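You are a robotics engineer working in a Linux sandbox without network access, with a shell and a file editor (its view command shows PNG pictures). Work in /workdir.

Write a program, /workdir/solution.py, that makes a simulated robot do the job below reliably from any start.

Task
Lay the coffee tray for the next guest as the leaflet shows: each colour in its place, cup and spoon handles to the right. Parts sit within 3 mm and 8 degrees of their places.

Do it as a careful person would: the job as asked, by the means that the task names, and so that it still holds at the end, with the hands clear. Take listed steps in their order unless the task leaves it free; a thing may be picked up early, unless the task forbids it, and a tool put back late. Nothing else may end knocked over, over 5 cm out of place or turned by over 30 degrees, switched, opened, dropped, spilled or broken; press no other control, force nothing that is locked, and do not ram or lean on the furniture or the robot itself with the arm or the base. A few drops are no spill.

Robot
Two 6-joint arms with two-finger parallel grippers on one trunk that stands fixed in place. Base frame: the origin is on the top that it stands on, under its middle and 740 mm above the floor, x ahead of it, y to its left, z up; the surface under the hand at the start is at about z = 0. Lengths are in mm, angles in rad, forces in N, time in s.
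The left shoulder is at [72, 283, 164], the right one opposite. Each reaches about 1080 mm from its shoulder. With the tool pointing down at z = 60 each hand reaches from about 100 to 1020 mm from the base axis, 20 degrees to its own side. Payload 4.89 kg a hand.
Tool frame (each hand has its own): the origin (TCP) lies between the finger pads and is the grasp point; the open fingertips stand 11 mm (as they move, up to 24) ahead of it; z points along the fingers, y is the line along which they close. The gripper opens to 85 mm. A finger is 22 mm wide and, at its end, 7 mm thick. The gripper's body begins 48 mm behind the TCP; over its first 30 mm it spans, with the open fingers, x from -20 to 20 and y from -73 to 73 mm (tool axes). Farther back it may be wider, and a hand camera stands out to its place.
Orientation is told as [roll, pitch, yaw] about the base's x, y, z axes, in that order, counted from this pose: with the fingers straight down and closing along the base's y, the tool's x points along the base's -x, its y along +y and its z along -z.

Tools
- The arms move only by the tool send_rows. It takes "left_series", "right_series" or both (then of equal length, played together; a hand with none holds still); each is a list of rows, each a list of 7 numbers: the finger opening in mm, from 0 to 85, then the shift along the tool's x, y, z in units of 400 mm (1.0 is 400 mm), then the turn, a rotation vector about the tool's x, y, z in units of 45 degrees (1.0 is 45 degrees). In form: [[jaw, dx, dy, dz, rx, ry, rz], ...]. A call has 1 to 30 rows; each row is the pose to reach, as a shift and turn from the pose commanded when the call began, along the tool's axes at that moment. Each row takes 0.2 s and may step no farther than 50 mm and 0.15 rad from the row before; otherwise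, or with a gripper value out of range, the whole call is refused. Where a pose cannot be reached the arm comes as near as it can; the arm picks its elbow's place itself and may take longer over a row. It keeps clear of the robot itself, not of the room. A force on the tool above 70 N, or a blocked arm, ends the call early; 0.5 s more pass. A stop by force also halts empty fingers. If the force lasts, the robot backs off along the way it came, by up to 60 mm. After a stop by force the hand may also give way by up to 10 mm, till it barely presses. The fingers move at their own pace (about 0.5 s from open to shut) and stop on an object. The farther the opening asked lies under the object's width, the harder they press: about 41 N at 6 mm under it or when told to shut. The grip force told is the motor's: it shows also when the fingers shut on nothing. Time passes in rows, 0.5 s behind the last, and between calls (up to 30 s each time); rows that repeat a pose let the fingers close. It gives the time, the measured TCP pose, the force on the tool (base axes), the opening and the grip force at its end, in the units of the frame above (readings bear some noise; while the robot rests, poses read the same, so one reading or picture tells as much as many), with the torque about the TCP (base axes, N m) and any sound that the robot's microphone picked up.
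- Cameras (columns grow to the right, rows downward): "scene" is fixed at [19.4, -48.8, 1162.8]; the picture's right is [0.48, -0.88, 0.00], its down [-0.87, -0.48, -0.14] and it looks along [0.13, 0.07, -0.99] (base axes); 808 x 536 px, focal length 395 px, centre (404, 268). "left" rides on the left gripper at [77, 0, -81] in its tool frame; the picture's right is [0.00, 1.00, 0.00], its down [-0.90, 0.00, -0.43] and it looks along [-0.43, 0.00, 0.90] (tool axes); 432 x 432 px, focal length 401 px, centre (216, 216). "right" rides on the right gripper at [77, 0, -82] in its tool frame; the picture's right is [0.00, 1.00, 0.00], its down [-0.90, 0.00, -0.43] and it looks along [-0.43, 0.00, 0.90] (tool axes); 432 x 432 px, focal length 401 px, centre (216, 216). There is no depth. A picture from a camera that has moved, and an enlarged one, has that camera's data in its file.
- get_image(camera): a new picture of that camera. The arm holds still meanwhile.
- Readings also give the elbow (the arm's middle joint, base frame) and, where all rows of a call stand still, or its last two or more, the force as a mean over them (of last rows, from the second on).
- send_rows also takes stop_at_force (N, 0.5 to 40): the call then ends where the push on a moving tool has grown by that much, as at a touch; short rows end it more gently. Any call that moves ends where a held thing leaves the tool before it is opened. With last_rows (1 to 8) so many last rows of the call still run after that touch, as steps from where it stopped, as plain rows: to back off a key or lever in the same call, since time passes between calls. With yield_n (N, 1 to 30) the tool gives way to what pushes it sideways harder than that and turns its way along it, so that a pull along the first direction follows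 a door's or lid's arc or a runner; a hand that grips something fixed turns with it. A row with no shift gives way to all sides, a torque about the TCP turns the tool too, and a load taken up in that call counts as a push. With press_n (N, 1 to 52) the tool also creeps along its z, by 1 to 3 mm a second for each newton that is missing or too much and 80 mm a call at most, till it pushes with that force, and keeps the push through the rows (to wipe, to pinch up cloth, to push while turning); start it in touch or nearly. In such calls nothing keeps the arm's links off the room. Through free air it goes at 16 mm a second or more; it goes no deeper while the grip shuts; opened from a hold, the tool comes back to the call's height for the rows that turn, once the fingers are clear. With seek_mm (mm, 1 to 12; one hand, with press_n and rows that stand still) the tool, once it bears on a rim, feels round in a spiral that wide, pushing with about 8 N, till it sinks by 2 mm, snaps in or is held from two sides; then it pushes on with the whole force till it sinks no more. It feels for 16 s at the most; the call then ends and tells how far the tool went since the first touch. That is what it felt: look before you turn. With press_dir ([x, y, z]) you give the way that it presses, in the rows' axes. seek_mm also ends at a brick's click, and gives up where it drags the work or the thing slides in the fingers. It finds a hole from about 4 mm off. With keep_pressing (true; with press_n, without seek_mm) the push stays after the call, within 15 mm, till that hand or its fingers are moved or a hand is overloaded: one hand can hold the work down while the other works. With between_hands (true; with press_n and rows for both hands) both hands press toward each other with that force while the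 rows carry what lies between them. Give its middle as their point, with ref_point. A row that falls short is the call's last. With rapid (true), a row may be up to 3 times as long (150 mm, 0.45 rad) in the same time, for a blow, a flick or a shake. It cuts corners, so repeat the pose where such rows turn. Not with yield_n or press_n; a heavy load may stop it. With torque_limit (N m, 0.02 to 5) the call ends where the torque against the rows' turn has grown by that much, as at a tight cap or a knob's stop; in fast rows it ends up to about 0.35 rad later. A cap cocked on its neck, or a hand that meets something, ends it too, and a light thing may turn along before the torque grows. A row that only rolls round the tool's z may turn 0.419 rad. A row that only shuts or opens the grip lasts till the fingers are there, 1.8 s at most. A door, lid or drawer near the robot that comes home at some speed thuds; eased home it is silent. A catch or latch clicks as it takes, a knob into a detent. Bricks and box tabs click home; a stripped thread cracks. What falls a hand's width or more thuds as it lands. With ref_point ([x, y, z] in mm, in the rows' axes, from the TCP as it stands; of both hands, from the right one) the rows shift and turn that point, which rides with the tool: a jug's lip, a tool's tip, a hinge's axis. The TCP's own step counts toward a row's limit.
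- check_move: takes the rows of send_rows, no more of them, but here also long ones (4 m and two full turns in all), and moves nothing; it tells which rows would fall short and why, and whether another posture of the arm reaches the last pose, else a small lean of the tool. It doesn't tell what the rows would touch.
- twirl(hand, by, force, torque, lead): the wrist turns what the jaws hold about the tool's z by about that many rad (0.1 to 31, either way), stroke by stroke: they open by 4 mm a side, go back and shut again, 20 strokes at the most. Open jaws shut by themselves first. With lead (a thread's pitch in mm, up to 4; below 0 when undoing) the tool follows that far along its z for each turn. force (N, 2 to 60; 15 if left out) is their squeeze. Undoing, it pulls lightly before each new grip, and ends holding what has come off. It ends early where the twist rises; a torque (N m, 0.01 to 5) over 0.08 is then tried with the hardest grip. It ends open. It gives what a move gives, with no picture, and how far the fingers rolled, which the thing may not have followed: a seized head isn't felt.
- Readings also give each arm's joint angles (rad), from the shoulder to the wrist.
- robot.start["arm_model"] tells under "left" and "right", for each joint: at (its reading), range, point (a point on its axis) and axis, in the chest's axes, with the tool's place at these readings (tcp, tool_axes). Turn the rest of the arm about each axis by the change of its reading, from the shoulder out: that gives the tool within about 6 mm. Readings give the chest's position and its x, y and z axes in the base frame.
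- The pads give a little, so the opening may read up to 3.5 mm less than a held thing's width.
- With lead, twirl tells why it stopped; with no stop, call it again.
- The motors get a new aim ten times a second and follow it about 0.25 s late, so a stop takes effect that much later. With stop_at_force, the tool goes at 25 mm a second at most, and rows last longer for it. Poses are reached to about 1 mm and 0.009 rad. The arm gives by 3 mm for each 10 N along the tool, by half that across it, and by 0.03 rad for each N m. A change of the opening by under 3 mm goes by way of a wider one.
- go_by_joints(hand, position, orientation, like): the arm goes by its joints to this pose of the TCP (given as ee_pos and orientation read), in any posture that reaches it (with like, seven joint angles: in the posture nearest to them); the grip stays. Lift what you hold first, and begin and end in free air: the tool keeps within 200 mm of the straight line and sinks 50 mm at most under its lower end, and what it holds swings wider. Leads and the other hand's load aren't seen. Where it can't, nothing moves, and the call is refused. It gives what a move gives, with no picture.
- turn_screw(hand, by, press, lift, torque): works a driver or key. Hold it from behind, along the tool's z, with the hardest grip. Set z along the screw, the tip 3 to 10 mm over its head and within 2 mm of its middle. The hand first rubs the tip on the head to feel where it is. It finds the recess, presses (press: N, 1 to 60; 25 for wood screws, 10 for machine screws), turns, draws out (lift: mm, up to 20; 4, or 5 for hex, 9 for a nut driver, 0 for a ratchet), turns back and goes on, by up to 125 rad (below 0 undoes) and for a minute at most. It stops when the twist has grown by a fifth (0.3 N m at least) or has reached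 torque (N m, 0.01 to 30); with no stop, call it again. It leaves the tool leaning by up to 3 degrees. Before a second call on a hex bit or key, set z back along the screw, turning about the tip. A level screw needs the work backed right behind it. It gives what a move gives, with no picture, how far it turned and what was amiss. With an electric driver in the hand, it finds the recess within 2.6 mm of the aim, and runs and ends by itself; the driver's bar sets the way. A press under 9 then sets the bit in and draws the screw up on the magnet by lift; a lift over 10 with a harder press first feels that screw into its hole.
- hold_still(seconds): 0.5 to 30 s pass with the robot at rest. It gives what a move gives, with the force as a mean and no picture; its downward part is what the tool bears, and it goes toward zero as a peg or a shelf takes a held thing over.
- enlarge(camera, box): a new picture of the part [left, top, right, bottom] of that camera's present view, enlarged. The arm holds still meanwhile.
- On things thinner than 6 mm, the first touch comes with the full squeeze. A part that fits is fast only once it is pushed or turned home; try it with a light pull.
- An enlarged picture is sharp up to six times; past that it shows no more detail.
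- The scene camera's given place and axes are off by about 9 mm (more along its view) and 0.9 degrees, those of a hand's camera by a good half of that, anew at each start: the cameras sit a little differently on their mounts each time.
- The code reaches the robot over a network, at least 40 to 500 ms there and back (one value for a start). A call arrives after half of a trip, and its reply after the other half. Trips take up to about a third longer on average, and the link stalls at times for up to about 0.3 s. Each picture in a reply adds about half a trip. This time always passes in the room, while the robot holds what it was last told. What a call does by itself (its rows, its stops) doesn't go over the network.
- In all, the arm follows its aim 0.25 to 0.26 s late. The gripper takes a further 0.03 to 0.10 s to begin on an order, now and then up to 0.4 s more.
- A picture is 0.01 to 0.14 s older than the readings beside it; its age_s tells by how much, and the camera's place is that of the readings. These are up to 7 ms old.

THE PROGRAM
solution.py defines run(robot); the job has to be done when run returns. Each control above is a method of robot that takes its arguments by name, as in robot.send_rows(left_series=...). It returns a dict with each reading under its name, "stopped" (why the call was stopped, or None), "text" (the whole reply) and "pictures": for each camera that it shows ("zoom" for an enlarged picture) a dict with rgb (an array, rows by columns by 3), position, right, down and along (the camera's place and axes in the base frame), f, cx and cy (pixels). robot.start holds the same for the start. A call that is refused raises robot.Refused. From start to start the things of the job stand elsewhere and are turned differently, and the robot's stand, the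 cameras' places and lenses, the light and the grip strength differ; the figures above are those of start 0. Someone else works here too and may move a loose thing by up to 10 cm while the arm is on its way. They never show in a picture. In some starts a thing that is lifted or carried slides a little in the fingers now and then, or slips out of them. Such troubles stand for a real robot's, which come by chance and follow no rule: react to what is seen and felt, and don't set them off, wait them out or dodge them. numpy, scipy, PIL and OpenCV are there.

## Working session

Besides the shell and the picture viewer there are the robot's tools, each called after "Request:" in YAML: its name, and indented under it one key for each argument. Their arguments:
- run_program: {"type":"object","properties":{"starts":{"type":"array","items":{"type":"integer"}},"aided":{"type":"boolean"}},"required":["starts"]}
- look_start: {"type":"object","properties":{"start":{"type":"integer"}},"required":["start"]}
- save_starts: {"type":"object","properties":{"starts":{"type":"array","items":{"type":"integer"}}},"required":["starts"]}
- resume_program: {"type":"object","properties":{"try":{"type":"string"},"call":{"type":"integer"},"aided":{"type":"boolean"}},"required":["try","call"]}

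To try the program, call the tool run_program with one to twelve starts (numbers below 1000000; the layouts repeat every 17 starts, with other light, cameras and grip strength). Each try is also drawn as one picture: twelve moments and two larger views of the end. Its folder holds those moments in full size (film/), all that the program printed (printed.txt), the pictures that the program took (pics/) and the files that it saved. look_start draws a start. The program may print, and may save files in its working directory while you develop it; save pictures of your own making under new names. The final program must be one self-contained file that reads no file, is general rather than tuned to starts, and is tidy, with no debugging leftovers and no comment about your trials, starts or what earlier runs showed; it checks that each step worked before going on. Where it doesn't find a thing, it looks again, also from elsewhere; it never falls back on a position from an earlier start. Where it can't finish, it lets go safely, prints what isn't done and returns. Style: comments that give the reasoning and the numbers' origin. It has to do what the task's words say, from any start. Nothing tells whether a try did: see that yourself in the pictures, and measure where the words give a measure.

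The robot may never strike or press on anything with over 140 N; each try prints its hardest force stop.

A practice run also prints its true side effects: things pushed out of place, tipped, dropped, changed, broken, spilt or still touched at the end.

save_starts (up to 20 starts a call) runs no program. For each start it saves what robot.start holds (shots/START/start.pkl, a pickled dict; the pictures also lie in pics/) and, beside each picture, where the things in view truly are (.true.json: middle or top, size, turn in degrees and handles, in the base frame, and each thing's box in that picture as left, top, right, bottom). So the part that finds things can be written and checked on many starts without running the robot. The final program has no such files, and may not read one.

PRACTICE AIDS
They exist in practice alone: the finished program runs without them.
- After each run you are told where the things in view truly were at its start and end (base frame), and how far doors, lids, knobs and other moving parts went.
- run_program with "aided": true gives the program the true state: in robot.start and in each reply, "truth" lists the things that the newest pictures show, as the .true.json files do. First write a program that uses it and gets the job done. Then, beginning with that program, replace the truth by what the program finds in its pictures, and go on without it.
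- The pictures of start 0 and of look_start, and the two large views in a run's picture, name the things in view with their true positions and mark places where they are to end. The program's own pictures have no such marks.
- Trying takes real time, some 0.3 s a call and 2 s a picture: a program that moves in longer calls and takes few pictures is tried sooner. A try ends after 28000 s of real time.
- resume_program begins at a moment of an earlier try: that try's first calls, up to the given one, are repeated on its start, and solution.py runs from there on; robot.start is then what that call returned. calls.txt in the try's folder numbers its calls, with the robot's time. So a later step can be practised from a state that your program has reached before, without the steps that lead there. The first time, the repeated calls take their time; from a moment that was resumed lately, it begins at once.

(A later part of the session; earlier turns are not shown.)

```bash
cd /workdir && cat src/c_vision.py
```

```text
# ------------------------------------------------------------------------------------- vision

# China and steel stand out from wood most in blue.
PALENESS = unit(np.array([0.1, 0.6, 1.0]))


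def camera_frame(picture):
    pose = frame(picture["position"])
    left, _, right = np.linalg.svd(np.c_[picture["right"], picture["down"], picture["along"]])
    pose[:3, :3] = left @ right
    return pose


class View:
    """A picture from a hand camera, whose given pose is corrected by the arm's calibration."""

    def __init__(self, picture, arm):
        self.arm, self.tool = arm, arm.pose
        self.rgb = picture["rgb"].astype(np.float32)
        self.given = camera_frame(picture)
        self.f = picture["f"]
        self.centre = np.array([picture["cx"], picture["cy"]]) - 0.5
        self.size = np.array(self.rgb.shape[1::-1])
        # The square root evens out the contrast of edges in light and dark places.
        self.tones = 16 * np.sqrt(self.rgb + 4)
        self._measure_edges()
        self.open = self._open_pixels(arm.width)

    @property
    def pose(self):
        return self.given @ self.arm.mount

    def project(self, points, pose=None):
        local = apply(inv(self.pose if pose is None else pose), points)
        return local[..., :2] / np.maximum(local[..., 2:], 1) * self.f + self.centre

    def pixel_size(self, point):
        return norm(point - self.pose[:3, 3]) / self.f

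    def footprint(self):
        """The point of the table in the picture's middle, and how far the picture reaches from it."""
        far = -self.pose[2, 3] / self.pose[2, 2]
        return apply(self.pose, (0, 0, far)), (0.62 * far,) * 2

    def _measure_edges(self):
        """Per pixel, as complex numbers of length 0 to 1: the way in which it gets darker, and,
        with the angle doubled, the way in which any colour changes."""
        dx = ndimage.gaussian_filter(self.tones, (1, 1, 0), order=(0, 1, 0))
        dy = ndimage.gaussian_filter(self.tones, (1, 1, 0), order=(1, 0, 0))
        gradient = dx + 1j * dy
        power = (abs(gradient) ** 2).sum(-1)
        # Most of any picture is plain, so the median tells the grain.
        self.grain = np.sqrt(np.median(power))
        power += (2 + 2 * self.grain) ** 2
        self.darkening = (-gradient @ PALENESS / np.sqrt(power)).astype(np.complex64)
        self.flow = ((gradient ** 2).sum(-1) / power).astype(np.complex64)

    def _open_pixels(self, width):
        """The pixels that the hand's own fingers leave free."""
        free = np.ones(self.rgb.shape[:2], np.uint8)
        lead = tip_lead(width)
        for side in (-1, 1):
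            finger = np.vstack([oblong(12, 4.7, lead + 1, (0, side * (width / 2 + 3.5))),
                                oblong(14, 14, -30, (0, side * (width / 2 + 13)))])
            corners = self.project(apply(self.tool, finger)).round().astype(np.int32)
            cv2.fillConvexPoly(free, cv2.convexHull(corners), 0)
        return cv2.erode(free, np.ones((5, 5), np.uint8), borderValue=0) > 0

    def hide(self, shape, pose, margin):
        """Leave the pixels of a thing, and so many mm round it, out of what is measured next."""
        covered = np.zeros(self.open.shape, np.uint8)
        for hull in shape.hulls:
            if (apply(inv(self.pose) @ pose, hull)[:, 2] > 30).all():
                corners = self.project(apply(pose, hull)).round().astype(np.int32)
                cv2.fillConvexPoly(covered, cv2.convexHull(corners), 1)
        size = 2 * int(margin / self.pixel_size(pose[:3, 3])) + 1
        self.open = self.open & (cv2.dilate(covered, np.ones((size, size), np.uint8)) == 0)

    def at(self, image, pixels):
        index = np.clip(np.rint(pixels).astype(int), 0, self.size - 1)
        return image[index[..., 1], index[..., 0]]

    def shows(self, points):
        return self.at(self.open, self.project(points))

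    def colour(self, points):
        """Median colour at those of the points that are in the picture."""
        points = points[self.shows(points)]
        if not len(points):
            return np.full(3, np.nan)
        return np.median(self.at(self.rgb, self.project(points)), axis=0)

    def find_edges(self, pixels, normals, reach, darkening=False):
        """Distance along each normal to the strongest edge within reach, and its strength."""
        steps = np.arange(-reach - 2, reach + 2.25, 0.5)
        line = (pixels[:, None] + normals[:, None] * steps[:, None]).astype(np.float32)
        tones = cv2.remap(self.tones, line[..., 0], line[..., 1], cv2.INTER_LINEAR,
                          borderMode=cv2.BORDER_REPLICATE)
        slope = 2 * ndimage.gaussian_filter1d(tones, 1.5, axis=1, order=1)
        strength = -slope @ PALENESS if darkening else norm(slope, axis=-1)
        peaks = np.zeros_like(strength)
        peaks[:, 1:-1] = strength[:, 1:-1] * ((strength[:, 1:-1] >= strength[:, :-2])
                                              & (strength[:, 1:-1] > strength[:, 2:]))
        best = (peaks * np.exp(-(steps / reach) ** 2 / 2))[:, 3:-3].argmax(1) + 3
        rows = np.arange(len(best))
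        before, peak, after = (strength[rows, best + k] for k in (-1, 0, 1))
        between = np.clip((before - after) / np.minimum(before - 2 * peak + after, -1e-6), -1, 1)
        return steps[best] + between / 4, peaks[rows, best]


def along_polygon(corners, pixels, spacing):
    """Evenly spaced points of a closed polygon, with the outward normals of its picture."""
    sides = np.roll(pixels, -1, 0) - pixels
    lengths = norm(sides, axis=1)
    ends = np.cumsum(lengths)
    spacing = max(spacing, ends[-1] / 500)
    run = np.arange(min(spacing, ends[-1]) / 2, ends[-1], spacing)
    side = np.searchsorted(ends, run)
    share = 1 - (ends[side] - run) / lengths[side]
    points = corners[side] + share[:, None] * (np.roll(corners, -1, 0) - corners)[side]
    turning = np.sign((pixels[:, 0] * sides[:, 1] - pixels[:, 1] * sides[:, 0]).sum())
    return points, turning * unit(sides[side, ::-1] * (1, -1))


def outline(shape, pose, view, spacing=4.0):
    """Points (in the thing's frame) on the edges that the view should show, and their normals."""
    camera = inv(pose) @ view.pose
    hulls = []
    for piece in shape.hulls:
        pixels = view.project(piece, camera)
        corners = cv2.convexHull(pixels.astype(np.float32), returnPoints=False)[:, 0]
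        hulls.append((piece[corners], pixels[corners]))
    hidden_to = shape.sunk.get(round(pose[2, 3], 1), -np.inf) if upright(pose) else -np.inf
    found = []
    for index, (corners, pixels) in enumerate(hulls):
        points, normals = along_polygon(corners, pixels, spacing)
        outside = view.project(points, camera) + 0.5 * normals
        bare = apply(pose, points)[:, 2] > hidden_to
        for _, other in hulls[:index] + hulls[index + 1:]:
            sides, rays = np.roll(other, -1, 0) - other, outside[:, None] - other
            bare &= (sides[:, 0] * rays[..., 1] - sides[:, 1] * rays[..., 0] < 0).any(1)
        found.append((points[bare], normals[bare]))
    for faces, outward in ((shape.faces, 1), (shape.holes, -1)):
        for face in faces:
            if shape.pale or camera[2, 3] > face[0, 2]:
                points, normals = along_polygon(face, view.project(face, camera), spacing)
                found.append((points, outward * normals))
    return np.vstack([f[0] for f in found]), np.vstack([f[1] for f in found])


def scores_of(view, shape, pose, shifts, spacing=4.0, share=0.7):
    """How well the picture's edges follow the outline at each shift: near 1 on it, 0 off it.

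    An outline of which less than `share` is in sight must not score fully on its few points.
    """
    points, normals = outline(shape, pose, view, spacing)
    pixels = view.project(apply(pose, points) + shifts[:, None])
    ways = normals[:, 0] - 1j * normals[:, 1]
    if shape.pale:
        match = (view.at(view.darkening, pixels) * ways).real
        match *= abs(match)
    else:
        match = (view.at(view.flow, pixels) * ways ** 2).real
    # Points of a rare direction weigh more, or any straight edge would pass for a long thing.
    weights = ((normals @ normals.T) ** 16).sum(1) ** -0.5
    seen = view.at(view.open, pixels) * weights
    return (match * seen).sum(-1) / np.maximum(seen.sum(-1), share * weights.sum() + 1e-6)


def score_of(view, shape, pose, share=0.7):
    return float(scores_of(view, shape, pose, np.zeros((1, 3)), share=share)[0])


def search(view, shape, poses, middle, half, least):
    """Slide the poses over the table within `half` of `middle`; good fits as (score, pose).

    An outline changes with the line of sight, so it is drawn anew for each tile.
    """
    reach = np.vstack(shape.hulls + shape.faces)
    spacing = max(4.0, np.ptp(reach, axis=0).max() / view.pixel_size(middle) / 12)
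    step = 1.5 * view.pixel_size(middle)
    tiles = np.ceil(np.array(half) / (40 * step)).astype(int)
    tile = np.array(half) / tiles
    shifts = grid(*(np.arange(-h, h, step) for h in tile))
    hits = []
    for centre in middle + grid(*(h * (2 * np.arange(n) + 1 - n) for h, n in zip(tile, tiles))):
        centre[2] = 0
        inside = shifts[view.shows(centre + shifts + apply(poses[0], reach.mean(0)) * (0, 0, 1))]
        for pose in poses if len(inside) else ():
            pose = shifted(pose, centre)
            # A sparse outline weeds out most places before the whole one is tried.
            rough = scores_of(view, shape, pose, inside, 3 * spacing)
            likely = inside[np.argsort(-rough)[:min(150, (rough > 0.6 * least).sum())]]
            hits += [(score, shifted(pose, shift)) for score, shift
                     in zip(scores_of(view, shape, pose, likely, spacing), likely) if score > least]
    best = []
    for score, pose in sorted(hits, key=lambda hit: -hit[0]):
        if all(norm(pose[:2, 3] - other[:2, 3]) > 12 for _, other in best):
            best.append((score, pose))
    return best


def fit_edges(model, spread, reaches):
    """Parameters (starting from 0) that draw a model onto the edges of pictures.

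    model(parameters) gives per picture (view, place, normals, darkening), where place(parameters)
    are the pixels of its outline points. spread is how far each parameter is expected to be off.
    """
    spread = np.asarray(spread, float)
    values = np.zeros(len(spread))
    for reach in reaches:
        slopes, misses = [], []
        for view, place, normals, darkening in model(values):
            pixels = place(values)
            offset, strength = view.find_edges(pixels, normals, reach, darkening)
            good = view.at(view.open, pixels) & (strength > 2 + 2 * view.grain)
            slopes.append(np.stack([((place(values + 1e-3 * change) - pixels) * normals).sum(1)
                                    for change in np.diag(spread)], 1)[good] / 1e-3)
            misses.append(offset[good])
        slopes, misses = np.vstack(slopes), np.concatenate(misses)
        # Reweighted least squares: edges that belong to something else lose their say.
        change = np.zeros(len(spread))
        for scale in np.geomspace(reach, max(reach / 5, 0.5), 6):
            weights = 1 / (1 + ((misses - slopes @ change) / scale) ** 2) ** 2
            change = np.linalg.solve(slopes.T @ (slopes * weights[:, None]) + np.eye(len(spread)),
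                                     slopes.T @ (weights * misses) - values / spread)
        values = values + change * spread
    return values


def refine(views, shape, pose, moves, reaches=(5, 3, 2), share=0.7):
    """(score, pose) after correcting a pose by the given moves to fit the views' edges.

    moves is (axes, spread): a frame, and the expected error of a shift along and a turn about its
    x, y and z axes, 0 for what cannot change.
    """
    axes, spread = moves[0], np.array(moves[1], float)
    free, back = spread > 0, inv(axes) @ pose

    def posed(values):
        change = np.zeros(6)
        change[free] = values
        return axes @ frame(change[:3], *change[:2:-1]) @ back

    def model(values):
        for view in views:
            points, normals = outline(shape, posed(values), view)
            yield (view, lambda v, view=view, points=points: view.project(apply(posed(v), points)),
                   normals, shape.pale)

    pose = posed(fit_edges(model, spread[free], reaches))
    return np.mean([score_of(view, shape, pose, share) for view in views]), pose


def on_table(pose, turning=True):
    """The moves of a thing that rests on a level surface."""
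    return frame(pose[:3, 3]), (5, 5, 0, 0, 0, 0.1 if turning else 0)


def tint(colour, white):
    """A colour against the grey table's, as logarithms: red to green, blue to green, brightness.

    The pedestal keeps a channel that is nearly black from swaying the result.
    """
    logs = np.log((colour / white + 0.2) / 1.2)
    return np.array([logs[0] - logs[1], logs[2] - logs[1], logs.mean()])


def likeness(seen, wanted):
    """From 0 to 1. Shade makes a colour darker and deeper, but hardly changes its hue."""
    chroma = complex(*wanted[:2])
    miss = (complex(*seen[:2]) - chroma) * np.exp(-1j * np.angle(chroma))
    lighter = seen[2] - wanted[2]
    spreads = np.array([0.12, 0.13, 0.42]) + abs(chroma) * np.array(
        [0.6 if miss.real > 0 else 0.25, 0.1, 0 if lighter > 0 else 0.4])
    return np.nan_to_num(np.exp(-norm((miss.real, miss.imag, lighter) / spreads) ** 2 / 2))


def best_of(fits):
    return max(fits, key=lambda fit: fit[0])


def handle_contrast(view, cup):
    """How much paler the top of a cup's handle is than what lies to either side of it."""
    strips = apply(cup, grid(np.arange(31, 44), (-6, -4.5, -2, 0, 2, 4.5, 6), 49)).reshape(-1, 7, 3)
    tones = view.at(view.tones, view.project(strips)) @ PALENESS
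    beside = np.maximum(tones[:, :2].mean(1), tones[:, 5:].mean(1))
    return ((tones[:, 2:5].mean(1) - beside) * view.shows(strips).all(1)).mean()


def sharpen(view, kind, pose):
    """(score, pose) of a resting part, from a rough sighting in a view from above."""
    if kind is not CUP or not upright(pose):
        return refine([view], kind.shape, pose, on_table(pose, not (kind.round and upright(pose))), (3, 2))
    pose = refine([view], CUP_RIM, pose, on_table(pose, False), (3, 2))[1]
    pose = max((pose @ frame(yaw=yaw) for yaw in np.radians(np.arange(0, 360, 2))),
               key=lambda pose: handle_contrast(view, pose))
    score, pose = refine([view], CUP_TOP, pose, on_table(pose), (3, 2))
    return max(score, score_of(view, CUP.shape, pose)), pose


def locate(view, kind, pose, within, from_above=True):
    """(score, pose) of a resting part that is expected within so many mm of a pose.

    Only a view from above shows where a cup's handle points.
    """
    cup = kind is CUP and upright(pose)
    start = shifted(pose, -pose[:3, 3] * (1, 1, 0))
    turns = (0,) if kind.round or cup else (0, -0.04, 0.04, -0.08, 0.08)
    hits = search(view, CUP_RIM if cup and from_above else kind.shape,
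                  [frame(yaw=turn) @ start for turn in turns], pose[:3, 3], (within, within), 0.25)
    if not hits:
        return 0.0, pose
    if cup and not from_above:
        return refine([view], kind.shape, hits[0][1], on_table(hits[0][1], False), (3, 2))
    return sharpen(view, kind, hits[0][1])


def resting_poses(kind, pixel, level):
    """For each way in which a part can rest on a level: its poses at all turns, 3 pixels apart."""
    groups = []
    for pitch, roll in np.radians([(0, 0), *kind.tipped]):
        pose = frame(pitch=pitch, roll=roll) @ frame(-kind.middle)
        pose = above(pose, level - apply(pose, kind.points)[:, 2].min())
        span = np.pi if kind is PACKET else 2 * np.pi
        step = span if kind.round and abs(np.cos(pitch)) > 0.99 else 3 * pixel / kind.radius
        groups.append([frame(yaw=yaw) @ pose for yaw in np.arange(0, span, step)])
    return groups


def locate_stray(top, side, kind, middle):
    """(score, pose) of a part that lies anyhow near a point, from two views of it."""
    views, fits, leaning = [top, side], [], []
    near = grid(*[np.arange(-6, 6.1, 1.0)] * 2)
    # Close up, its size in the picture depends on whether it lies low, or on the holder or pegs.
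    for poses in [poses for level in (TRAY_TOP / 2, PEG_TOP)
                  for poses in resting_poses(kind, top.pixel_size(middle), level)]:
        for _, pose in search(top, kind.shape, poses, middle, (30, 30), 0.2)[:1]:
            # The first view leaves open how far along its line of sight the part is.
            centre, lowest = apply(pose, kind.middle), apply(pose, kind.points)[:, 2].min()
            sight = (top.pose[:3, 3] - centre) / (top.pose[2, 3] - centre[2])
            for level in {0.0, TRAY_TOP, HOLDER_TOP} | ({kind.waiting, kind.floor} if upright(pose) else set()):
                flat = shifted(pose, sight * (level - lowest))
                fits.append(refine(views, kind.shape, flat, on_table(flat), (6, 4, 2)))
            # It may also lean on something.
            rises = np.outer(np.arange(-3, 60, 1.0) - lowest, sight)
            for tilt in itertools.product(np.arange(-0.6, 0.61, 0.15), repeat=2):
                tilted = frame(centre, 0, *tilt) @ shifted(pose, -centre)
                first = scores_of(top, kind.shape, tilted, near, 6.0)
                tilted = shifted(tilted, near[first.argmax()])
                second = scores_of(side, kind.shape, tilted, rises, 6.0)
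                leaning.append((first.max() + second.max(), shifted(tilted, rises[second.argmax()])))
    for _, pose in sorted(leaning, key=lambda fit: -fit[0])[:10]:
        score, pose = refine(views, kind.shape, pose,
                             (frame(apply(pose, kind.middle)), (3, 3, 3, 0.1, 0.1, 0.1)), (6, 4, 3, 2))
        # More freedom always fits a little better, so it is believed only on clear evidence.
        fits.append((score - 0.08, pose))
    fits = [fit for fit in fits if apply(fit[1], kind.points)[:, 2].min() > -6]     # not in the table
    score, pose = best_of(fits + [(0.0, frame(middle))])
    log("     stray", ["%.2f t%.0f z%.0f" % (s, np.degrees(tilt_of(p)), apply(p, kind.points)[:, 2].min()) for s, p in sorted(fits, key=lambda f: -f[0])[:4]])
    if kind is CUP and tilt_of(pose) < 0.01:
        pose = sharpen(top, kind, pose)[1]
    return score, read_packet(views, pose) if kind is PACKET else pose


def upended(kind, pose):
    return pose @ frame((0, 0, 2 * kind.middle[2]), pitch=np.pi)


def shows_inside(view, pot):
    """Whether the pot's mouth shows its white inside; its foot and lid have half as much red as green."""
    red, green, _ = view.colour(apply(pot, ring(12, 43.6)))
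    return red + 20 > 0.75 * (green + 20)


def read_packet(views, pose):
    """Of the four poses with a packet's outline, the one with its print upright.

    Both faces bear the name between 38 and 50 mm up, and nothing as far from the top.
    """
    def ink(pose):
        spreads = []
        for view in views:
            face = 4.5 * np.sign((inv(pose) @ view.pose)[1, 3])
            band = grid(np.arange(-22, 23), np.arange(40, 49), face)[:, (0, 2, 1)]
            spreads.append(view.at(view.tones, view.project(apply(pose, band))).std(0).sum())
        return sum(spreads)

    pose = max(pose, upended(PACKET, pose), key=ink)
    # The face that is up will be the one toward the guest, where there is room for the hand.
    turned = pose @ frame(yaw=np.pi)
    return min(pose, turned, key=lambda pose: pose[1, 0] if upright(pose) else pose[2, 1])


def locate_in_hand(view, kind, held):
    """(score, pose in the tool's frame) of a gripped part.

    Between flat pads it can slide down and turn about the line along which they close.
    """
    pads = view.tool @ frame((0, 0, tip_lead(view.arm.width) - 10))
    pads = pads @ frame(pitch=np.arctan2(-pads[2, 0], -pads[2, 2]))     # z now points down
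    pose = refine([view], kind.shape, view.tool @ held, (pads, (0.1, 0.5, 0.1, 0, 0, 0)), (4, 2), 0.4)[1]

    def best_slide(pose, across):
        slides = np.array([(x, 0, z) for x in across for z in np.arange(-4, 22, 0.5)])
        shifts = slides @ pads[:3, :3].T
        scores = scores_of(view, kind.shape, pose, shifts, 6.0, 0.4) - abs(slides) @ (0.01, 0, 0.004)
        return scores.max(), shifted(pose, shifts[scores.argmax()])

    slid = refine([view], kind.shape, best_slide(pose, [0])[1], (pads, (0.3, 0.3, 1, 0, 0, 0)), (3, 2), 0.4)
    options = []
    for turn in np.radians(np.arange(-60, 61, 3)):
        score, turned = best_slide(pads @ frame(pitch=turn) @ inv(pads) @ pose, np.arange(-8, 8.1, 0.8))
        options.append((score - 0.15 * abs(turn), turned))
    turned = refine([view], kind.shape, best_of(options)[1], (pads, (0.7, 0.3, 0.7, 0, 0.03, 0)), (3, 2), 0.4)
    log("     in hand", *["%.2f %s %.1f |" % (s, (p - view.tool @ held)[:3, 3].round(1), np.degrees(rotvec(inv(view.tool) @ p @ inv(held)))[1]) for s, p in (slid, turned)])
    # A turn has to show clearly: the freer fit always scores a little higher, and wanders by a few
    # mm along the line of sight.
    score, pose = turned if turned[0] > slid[0] + 0.17 and distance(turned[1], slid[1]) > 6 else slid
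    return score, inv(view.tool) @ pose


def tray_edges(tray, view):
    """The tray's sharpest edges, with normals that point from light to dark.

    A recess shows its pale floor: bounded by the rim on the camera's side, and by the foot of the
    wall on the far side.
    """
    camera = inv(tray) @ view.pose
    found = []
    for seat, radius in RECESSES:
        rim = ring(radius, TRAY_TOP, seat)
        near = (rim[:, :2] - seat) @ unit(camera[:2, 3] - seat) / radius
        rim[near < 0, 2] = SEAT_FLOOR
        flat = view.project(ring(radius, TRAY_TOP, seat), camera)
        sides = np.roll(flat, -1, 0) - np.roll(flat, 1, 0)
        normals = unit(sides[:, ::-1] * (1, -1))
        normals *= np.sign((normals * (flat - flat.mean(0))).sum(1, keepdims=True))
        found.append((rim[abs(near) > 0.3], normals[abs(near) > 0.3]))
    # The slots and the tray itself are dark; the wooden holder and pegs are light.
    dark = Shape([block(*TRAY_HALF, 0, TRAY_RIM - 0.5)], [oblong(*SLOT_HALF, HOLDER_TOP, slot) for slot in SLOTS])
    light = Shape([], [oblong(*HOLDER_HALF, HOLDER_TOP, SLOTS[1])] + [oblong(2.7, 2.8, PEG_TOP, peg) for peg in PEGS])
    for shape, spacing, sign in ((dark, 8.0, -1), (light, 6.0, 1)):
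        points, normals = outline(shape, tray, view, spacing)
        found.append((points, sign * normals))
    return np.vstack([f[0] for f in found]), np.vstack([f[1] for f in found])


def calibrate(views, tray):
    """Solve for the camera's mount and the tray's pose together, from views at several turns."""
    arm = views[0].arm
    # The mount is off by about 5 mm and half a degree, and the tray was seen through it.
    spread = np.array([6] * 3 + [0.01] * 3 + [15, 15, 0.03])

    def unpack(values):
        return frame(values[:3], *values[3:6]), tray @ frame((*values[6:8], 0), values[8])

    def pixels(view, points, values):
        mount, pose = unpack(values)
        return view.project(apply(pose, points), view.given @ mount)

    # Edges can be followed only from near by, so first each view tells where it shows the tray.
    arm.mount, marks = np.eye(4), []
    for view in views:
        shifts = grid(*[np.arange(-45, 45, 1.5 * view.pixel_size(tray[:3, 3]))] * 2)
        pose = shifted(tray, shifts[scores_of(view, TRAY, tray, shifts, 12.0, 0.2).argmax()])
        pose = refine([view], TRAY, pose, on_table(pose))[1]
        points = grid(np.arange(-100, 101, 50), np.arange(-150, 151, 50), TRAY_TOP)
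        points = points[view.shows(apply(pose, points))]
        marks.append((view, points, view.project(apply(pose, points))))
    rough = least_squares(lambda values: np.concatenate(
        [values / spread] + [(pixels(view, points, values) - seen).ravel() / 3 for view, points, seen in marks]),
        0 * spread, x_scale=spread, loss="soft_l1").x

    def model(values):
        arm.mount, pose = unpack(rough + values)
        for view in views:
            points, normals = tray_edges(pose, view)
            yield view, lambda v, view=view, points=points: pixels(view, points, rough + v), normals, True

    arm.mount, tray = unpack(rough + fit_edges(model, spread, (6, 4, 3, 2)))
    return tray, min(tray_match(tray, view) for view in views)


def follow_tray(tray, view, spread):
    """The tray's pose as this view shows it, if it is about `spread` mm off at most."""
    def posed(values):
        return tray @ frame((*values[:2], 0), values[2])

    def model(values):
        points, normals = tray_edges(posed(values), view)
        return [(view, lambda v: view.project(apply(posed(v), points)), normals, True)]

    return posed(fit_edges(model, (spread, spread, spread / 200), (3 + 3 * spread, 3, 2)))


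def tray_match(tray, view):
    """The share of the tray's visible edges that lie within 0.8 mm of where they should."""
    points, normals = tray_edges(tray, view)
    points = apply(tray, points)
    pixels = view.project(points)
    offset, strength = view.find_edges(pixels, normals, 4, darkening=True)
    seen = view.at(view.open, pixels)
    close = abs(offset) < 0.8 * view.f / norm(points - view.pose[:3, 3], axis=1)
    return (close & (strength > 3) & seen).sum() / max(seen.sum(), 10)
```

```bash
cd /workdir && for s in 114 116 117 118 120; do echo == $s; tail -n 5 runs/026_start$s/dev.txt; cat runs/026_start$s/printed.txt | wc; tail -n 3 runs/026_start$s/calls.txt; done; cat t58.py; cat src/a_head.py src/b_things.py
```

```text
== 114
  56.4 tea packet [ 1.23 -0.06 -0.53]
  56.4 capsule [ 0.58  0.8  -0.39]
  56.4 capsule [-0.44  0.52 -0.36]
  56.4 capsule [ 0.77 -0.67 -0.38]
  56.4 capsule [ 0.1  -0.04 -0.95]
      0       0       0
47 84.7 s check_move
48 88.5 s send_rows
49 88.6 s get_image
== 116
  77.3 tea packet [ 1.12 -0.09 -0.55]
  77.3 capsule [ 0.48  0.73 -0.37]
  77.3 capsule [-0.47  0.47 -0.37]
  77.3 capsule [ 0.7  -0.67 -0.39]
  77.3 capsule [ 0.11 -0.   -0.97]
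      0       0       0
47 112.8 s check_move
48 116.8 s send_rows
49 117.2 s get_image
== 117
  11.5 tray 0.82 [264.92  33.75   0.  ]
      0       0       0
23 41.0 s check_move
24 44.9 s send_rows
25 45.1 s get_image
== 118
  75.3 tea packet [ 1.12 -0.08 -0.54]
  75.3 capsule [ 0.48  0.72 -0.38]
  75.3 capsule [-0.45  0.46 -0.39]
  75.3 capsule [ 0.7  -0.62 -0.42]
  75.3 capsule [ 0.09 -0.02 -0.95]
      0       0       0
47 107.3 s check_move
48 111.2 s send_rows
49 111.4 s get_image
== 120
  66.7 tea packet [ 1.17 -0.09 -0.51]
  66.7 capsule [ 0.48  0.7  -0.36]
  66.7 capsule [-0.46  0.44 -0.33]
  66.7 capsule [ 0.71 -0.68 -0.34]
  66.7 capsule [ 0.08 -0.05 -0.92]
      0       0       0
47 97.9 s check_move
48 101.8 s send_rows
49 102.0 s get_image
from dv import *
import builtins,core,sys
P=builtins.print
rng=np.random.default_rng(int(sys.argv[1]))
for d in sys.argv[3:]:
    r=Run(d)
    tr=float;L=open(d+'/dev.txt').readline().split('[')[1].split()
    first=frame((float(L[0]),float(L[1]),0))
    idx=[i for i,v in enumerate(r.views) if v['caller'][-3]=='calibrate' or v['caller'][-2]=='calibrate']
    idx=[i for i in idx if 'refind_tray' not in r.views[i]['caller']]
    for arm in('right','left'):
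        ii=[i for i in idx if r.views[i]['arm']==arm][:6]
        if len(ii)<4: continue
        k=float(sys.argv[2]);extra=frame(rng.normal(size=3)*3.2*k,*(rng.normal(size=3)*.0055*k))
        r.arms[arm].mount=np.eye(4)
        V=[r.V(i) for i in ii]
        for v in V: v.given=v.given@extra
        t0=time.time();t,m=calibrate(V,shifted(first,np.r_[rng.normal(size=2)*5*k,0])@frame(yaw=rng.normal()*.008*k))
        mt=extra@r.arms[arm].mount;old=r.mount.get(arm,np.eye(4))
        P(d[5:],arm,'%.2f'%m,t[:2,3],'%.4f'%angles(t)[0],mt[:3,3],rotvec(mt)*1000,'vs old',(mt-old)[:3,3],'%.1fs'%(time.time()-t0))
"""Lay the coffee tray as its leaflet shows.

The hand cameras do all the measuring. The program
  1. finds the tray and, on its pattern of seats, calibrates each hand camera's mount,
  2. reads from the leaflet's "FROM ABOVE" panel which colour goes where,
  3. surveys the table for the parts,
  4. lays them in the leaflet's order: a close look, the grip, a look at how the part sits in
     the fingers, a guarded descent, and a look at the result,
  5. checks the whole tray once more and moves the hands clear.

Lengths are in mm, angles in rad, and poses are 4 x 4 matrices in the base frame.
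"""
import itertools
from contextlib import suppress
from dataclasses import dataclass, field
from functools import cache

import cv2
import numpy as np
from scipy import ndimage
from scipy.optimize import least_squares
from scipy.spatial.transform import Rotation

inv = np.linalg.inv
norm = np.linalg.norm


class Mishap(Exception):
    """A step did not go as planned; the caller may look again and retry."""


class NotFound(Mishap):
    """All the looking that could be done has been done."""


# A picture that cannot be measured is a reason to try again, too.
TROUBLES = (Mishap, ValueError, cv2.error)


# ---------------------------------------------------------------------------------- geometry

def frame(position=(0, 0, 0), yaw=0.0, pitch=0.0, roll=0.0):
    (cr, cp, cy), (sr, sp, sy) = np.cos([roll, pitch, yaw]), np.sin([roll, pitch, yaw])
    return np.array([[cy * cp, cy * sp * sr - sy * cr, cy * sp * cr + sy * sr, position[0]],
                     [sy * cp, sy * sp * sr + cy * cr, sy * sp * cr - cy * sr, position[1]],
                     [-sp, cp * sr, cp * cr, position[2]],
                     [0, 0, 0, 1]])


# The tool's axes when its orientation reads [0, 0, 0].
FINGERS_DOWN = np.diag([-1.0, 1.0, -1.0, 1.0])


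def tool_frame(position, yaw=0.0, pitch=0.0, roll=0.0):
    return frame(position, yaw, pitch, roll) @ FINGERS_DOWN


def angles(pose):
    """Yaw, pitch and roll, as frame() takes them."""
    return np.array([np.arctan2(pose[1, 0], pose[0, 0]), np.arcsin(np.clip(-pose[2, 0], -1, 1)),
                     np.arctan2(pose[2, 1], pose[2, 2])])


def rotvec(pose):
    return Rotation.from_matrix(pose[:3, :3]).as_rotvec()


def apply(pose, points):
    return np.asarray(points, float) @ pose[:3, :3].T + pose[:3, 3]


def shifted(pose, shift):
    return frame(shift) @ pose


def above(pose, height):
    return shifted(pose, (0, 0, height))


def between(start, end, share):
    pose = shifted(start, share * (end[:3, 3] - start[:3, 3]))
    pose[:3, :3] = start[:3, :3] @ Rotation.from_rotvec(share * rotvec(inv(start) @ end)).as_matrix()
    return pose


def distance(first, second):
    """How far poses differ; a turn counts as it moves a point 100 mm out."""
    return norm((first - second) * (70.7, 70.7, 70.7, 1), axis=(-2, -1))


def tilt_of(pose):
    return np.arccos(np.clip(pose[2, 2], -1, 1))


def upright(pose):
    return tilt_of(pose) < 0.3


def unit(vectors):
    return vectors / np.maximum(norm(vectors, axis=-1, keepdims=True), 1e-9)


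def ring(radius, z, centre=(0, 0), count=48):
    turn = np.arange(count) * 2 * np.pi / count
    return np.c_[centre[0] + radius * np.cos(turn), centre[1] + radius * np.sin(turn),
                 np.full(count, float(z))]


def lathe(*profile):
    return np.vstack([ring(radius, z) for radius, z in profile])


def oblong(half_x, half_y, z, centre=(0, 0)):
    return np.array([[centre[0] + sx * half_x, centre[1] + sy * half_y, z]
                     for sx, sy in ((1, 1), (-1, 1), (-1, -1), (1, -1))], float)


def block(half_x, half_y, bottom, top, centre=(0, 0)):
    return np.vstack([oblong(half_x, half_y, z, centre) for z in (bottom, top)])


def rounded(half_x, half_y, top, radius):
    """A block whose edges are rounded."""
    corners = block(half_x - radius, half_y - radius, radius, top - radius)
    ways = unit(np.array(list(itertools.product((0, 1), repeat=3))[1:], float))
    return np.vstack([corner + radius * ways * np.sign(corner - (0, 0, top / 2)) for corner in corners])


def grid(xs, ys, z=0.0):
    return np.array([[x, y, z] for x in xs for y in ys], float)


# ------------------------------------------------------------------- the things and their sizes
# Sizes were triangulated from calibrated close-ups of the things themselves.

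@dataclass(eq=False)
class Shape:
    """What a camera sees of a thing, in its own frame (origin under its middle, z up)."""
    hulls: list                                 # convex pieces; their union gives the silhouette
    faces: list = field(default_factory=list)   # outlines on its upper side
    holes: list = field(default_factory=list)   # the same, with the thing outside them
    pale: bool = False      # the faces are known to be paler than all around them
    sunk: dict = field(default_factory=dict)    # standing at one height, it is hidden up to another


# The tray's frame: origin on the table under its middle, x away from the guest, y to the left.
TRAY_HALF = (115.0, 185.0)
TRAY_TOP, SEAT_FLOOR, TRAY_RIM, HOLDER_TOP, RAIL_TOP, PEG_TOP = 18.0, 9.5, 24.0, 36.5, 26.5, 32.1
SLOTS = [(82.0, y) for y in (128.0, 56.0, -16.0)]
SLOT_HALF, HOLDER_HALF = (5.25, 29.1), (13.0, 112.0)
CAPSULE_SEATS = [(12.0, y) for y in (140.0, 88.0, 36.0, -16.0)]
MILK_SEATS = [(-3.0, -85.0), (-3.0, -140.0)]
POT_SEAT = (66.0, -125.0)
CUP_SEATS = [(-62.0, 130.0), (-62.0, 35.0)]
SPOON_LANES = [(-52.2, -107.4), (-85.2, -107.4)]
RAILS, RAIL_HALF = [(-68.7, -89.0), (-68.7, -146.0)], (30.3, 2.8)
PEGS = [(x + side * 8.3, y) for x, _ in SPOON_LANES for _, y in RAILS for side in (-1, 1)]
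RECESSES = ([(seat, 19.1) for seat in CAPSULE_SEATS] + [(seat, 15.3) for seat in MILK_SEATS]
            + [(seat, 24.8) for seat in CUP_SEATS] + [(POT_SEAT, 25.7)])
TRAY = Shape([], [ring(radius, (TRAY_TOP + SEAT_FLOOR) / 2, seat) for seat, radius in RECESSES]
             + [oblong(*SLOT_HALF, HOLDER_TOP, slot) for slot in SLOTS]
             + [oblong(*RAIL_HALF, RAIL_TOP, rail) for rail in RAILS]
             + [oblong(*HOLDER_HALF, HOLDER_TOP, SLOTS[1]), oblong(*TRAY_HALF, TRAY_RIM)])
TRAY_RIMS = ([block(2, TRAY_HALF[1], 0, TRAY_RIM, (s * (TRAY_HALF[0] - 2), 0)) for s in (-1, 1)]
             + [block(TRAY_HALF[0], 2, 0, TRAY_RIM, (0, s * (TRAY_HALF[1] - 2))) for s in (-1, 1)])
TRAY_BLOCKS = ([block(*TRAY_HALF, 0, TRAY_TOP), block(*HOLDER_HALF, 0, HOLDER_TOP, SLOTS[1])]
               + [block(*RAIL_HALF, 0, PEG_TOP, rail) for rail in RAILS] + TRAY_RIMS)

# The leaflet's frame: origin under the middle of its lower edge, axes as the tray's. It is an A3
# sheet that leans back on a stand, and its panel shows the tray at a scale of 0.3.
SHEET_HALF, SHEET_TOP, SHEET_LEAN, STAND_DEPTH = 210.0, 265.0, np.radians(60), 193.0
PANEL = frame(pitch=-SHEET_LEAN) @ frame((49.0, -100.8, 0)) @ np.diag([0.3, 0.3, 0.3, 1])
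LEAFLET = Shape([], [apply(PANEL, outline) for outline in
                     [oblong(*TRAY_HALF, 0), oblong(*HOLDER_HALF, 0, SLOTS[1]),
                      ring(25.5, 0, POT_SEAT)] + [ring(18.5, 0, seat) for seat in MILK_SEATS]
                     + [ring(23.5, 0, seat) for seat in CUP_SEATS]])

# The job's stretch of table in the tray's frame. The wall is at its back, and other people's
# things stand beyond its ends.
AREA_X, AREA_Y = (-340.0, 385.0), (-540.0, 500.0)


def tip_lead(opening):
    """How far the fingertips stand ahead of the TCP: 10.7 mm open, 24.6 mm shut, on a 57 mm link."""
    return 10.7 + 0.985 * (np.sqrt(57.15 ** 2 - (opening / 2 - 4.9) ** 2) - 43.04)


@dataclass(eq=False)
class Grip:
    pose: np.ndarray    # of the tool, in the part's frame
    width: float
    cost: float
    opening: float      # of the fingers as they come and go


def grips(width, lowest, depth, yaws=(0,), x=0.0, cost=0.0, leans=(0, 8, 15, 22, 30, 37, 45, 60, 70), play=14):
    """Grips with the tool upright, or leaning (in degrees) about the line along which it closes.

    The lower corner of the 22 mm wide fingertips stays at the height `lowest`, and the part's
    axis crosses the pads `depth` behind their tips. The fingers open `play` wider than the part.
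    """
    found = []
    for yaw, lean, side in itertools.product(yaws, np.radians(leans), (1, -1)):
        if lean or side > 0:
            height = lowest + depth * np.cos(lean) + 11 * np.sin(lean)
            crossing = tool_frame((x, 0, height), yaw, side * lean)
            found.append(Grip(crossing @ frame((0, 0, depth - tip_lead(width))), width,
                              cost + 12 * lean, width + play))
    return found


def makeshift_grips(height, foot):
    """Grips that only serve to move or turn a fallen part: by its two ends, or by its foot."""
    ends = frame((0, 0, height / 2), roll=np.pi / 2) @ tool_frame((0, 0, tip_lead(height) - 8))
    over = frame((0, 0, height), roll=np.pi)
    return [Grip(ends, height, 30, height + 10)] + [
        Grip(over @ grip.pose, foot, grip.cost, grip.opening)
        for grip in grips(foot, height - 20, 10, cost=30, leans=(45, 60))]


@dataclass(eq=False)
class Kind:
    """One kind of part. A handle, or a packet's width, lies along its x axis."""
    name: str
    shape: Shape
    patch: np.ndarray       # points that show its colour from above
    tint: tuple             # that colour, see tint(); None where the leaflet has to tell
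    grips: list             # all keep the fingertips 2.5 mm or more over the tray
    floor: float = SEAT_FLOOR       # height of its underside when laid
    brim: float = TRAY_TOP          # height of the edge that it passes on its way in
    tipped: list = ()       # (pitch, roll) in degrees in which it can lie after a fall
    round: bool = True
    stand: list = ()        # blocks of the stand on which it waits

    def __post_init__(self):
        self.points = np.vstack([hull[::max(1, len(hull) // 16)] for hull in self.shape.hulls])
        self.middle = (self.points.min(0) + self.points.max(0)) / 2
        self.core = self.middle + 0.4 * (self.points - self.middle)
        self.radius = norm(self.points - self.middle, axis=1).max()
        self.waiting = -min((points[:, 2].min() for points in self.stand), default=0.0)
        self.depth = self.brim - self.floor
        self.spins = np.array([frame(yaw=yaw) for yaw in np.arange(24 if self.round else 1) * np.pi / 12])


BOTH_WAYS = np.array([0, np.pi])
IN_RECESS = {SEAT_FLOOR: TRAY_TOP}
TEAL, WHITE = (-0.55, -0.05, -0.38), (0.08, 0.03, 0.27)

# A packet that lies flat is taken by its narrow sides, the fingertips reaching `past` its middle
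# plane; the fingers open less then, as its neighbour in the holder is only 16 mm away.
PACKET = Kind("tea packet", Shape([rounded(28, 4.5, 65.8, 2)], sunk={5: 20, 19: HOLDER_TOP}),
              grid(np.arange(-24, 25, 4), (-2, 0, 2), 63), None,
              grips(9, 44, 14, BOTH_WAYS)
              + [grip for lean, past in itertools.product((45, 60, 70), (3.7, 1.5))
                 for grip in grips(56, 36, (past - 11 * np.cos(np.radians(lean))) / np.sin(np.radians(lean)),
                                   BOTH_WAYS + np.pi / 2, cost=30 - 3 * past, leans=[lean], play=8)],
              19.0, HOLDER_TOP, [(0, 90), (90, 0)], round=False, stand=[block(38, 24, -5, 14)])
CAPSULE = Kind("capsule", Shape([lathe((18.5, 0), (18.5, 1.2)),
                                 lathe((15.3, 1.2), (12.3, 25), (10.2, 28.6))],
                                [ring(10.2, 28.6)], sunk=IN_RECESS),
               lathe((11, 8), (10, 18), (6, 27)), None,
               grips(28, 11, 8) + makeshift_grips(28.6, 37), tipped=[(104, 0), (180, 0)])
MILK = Kind("milk pot", Shape([lathe((13, 0), (15.8, 27.3)), lathe((18.8, 27.3), (18.8, 28.6))],
                              [ring(18.8, 28.6)], sunk=IN_RECESS),
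            lathe((11, 28.6), (15, 28.6)), (-0.2, 0.32, 0.27),
            grips(37.6, 14, 14) + makeshift_grips(28.6, 31), tipped=[(78, 0), (180, 0)])
POT = Kind("sugar pot", Shape([lathe((25, 0), (25, 43.6))], [ring(25, 43.6)], [ring(22.2, 43.6)],
                              sunk=IN_RECESS),
           ring(23.6, 43.6), TEAL, grips(50, 16, 14) + makeshift_grips(43.6, 50),
           tipped=[(90, 0), (180, 0)])
LID = Kind("lid", Shape([lathe((21, 0), (21, 6)), lathe((25.4, 6), (25.4, 8.8)),
                         lathe((7, 8.8), (8.5, 24), (5.8, 26.7))], sunk={47.1: 53.1}),
           lathe((11, 8.8), (16, 8.8), (21, 8.8)), TEAL, grips(17, 11.5, 11),
           47.1, 53.1, [(138, 0)])
CUP = Kind("cup", Shape([lathe((23.5, 0), (27.4, 13), (27.4, 55.7)),
                         block(11.2, 3.2, 19.3, 50.7, (38.2, 0))],
                        [ring(27.4, 55.7)], [ring(24.2, 55.7)], sunk=IN_RECESS),
           ring(25.8, 55.7), WHITE,
           [grip for askew in (0, 0.35, -0.35, 0.7, -0.7)
            for grip in grips(54.8, 28, 13, BOTH_WAYS + askew, cost=8 * abs(askew))],
           tipped=[(48, 0), (32, 90), (32, -90)], round=False)
# From afar, white china hardly stands out from the grey table but for its lit upper faces.
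CUP_RIM = Shape([], CUP.shape.faces, CUP.shape.holes, pale=True)
CUP_TOP = Shape([], CUP_RIM.faces + [oblong(9.5, 3.1, 47.5, (37.5, 0))], CUP_RIM.holes, pale=True)
# The camera sees the spoon's bowl only with the tool turned one way, so the other way costs more.
# The shallow grips are for a spoon that lies on the table.
SPOON = Kind("spoon", Shape([block(38.8, 3.4, 0, 4.0, (13.7, 0)),
                             ring(1, 0) * (14.0, 9.6, 0) + (-38.8, 0, 5.0)]),
             grid(np.arange(-20, 50, 2), (0,), 4), (0.03, -0.01, 0.05),
             [grip for (lowest, extra), (yaw, more) in itertools.product(((-3.5, 0), (0.8, 20)),
                                                                         ((0, 0), (np.pi, 15)))
              for grip in grips(7, lowest, 5, [yaw], x=8, cost=extra + more)],
             RAIL_TOP, PEG_TOP, round=False,
             stand=[block(45, 18, -13, -8, (10, 0))]
             + [block(3, 18, -13, 6, (x, 0)) for x in (-18, 39)])

# The leaflet's steps in their order.
STEPS = [(PACKET, SLOTS), (CAPSULE, CAPSULE_SEATS), (MILK, MILK_SEATS), (POT, [POT_SEAT]),
         (LID, [POT_SEAT]), (CUP, CUP_SEATS), (SPOON, SPOON_LANES)]
HANDLE_RIGHT = -np.pi / 2
```

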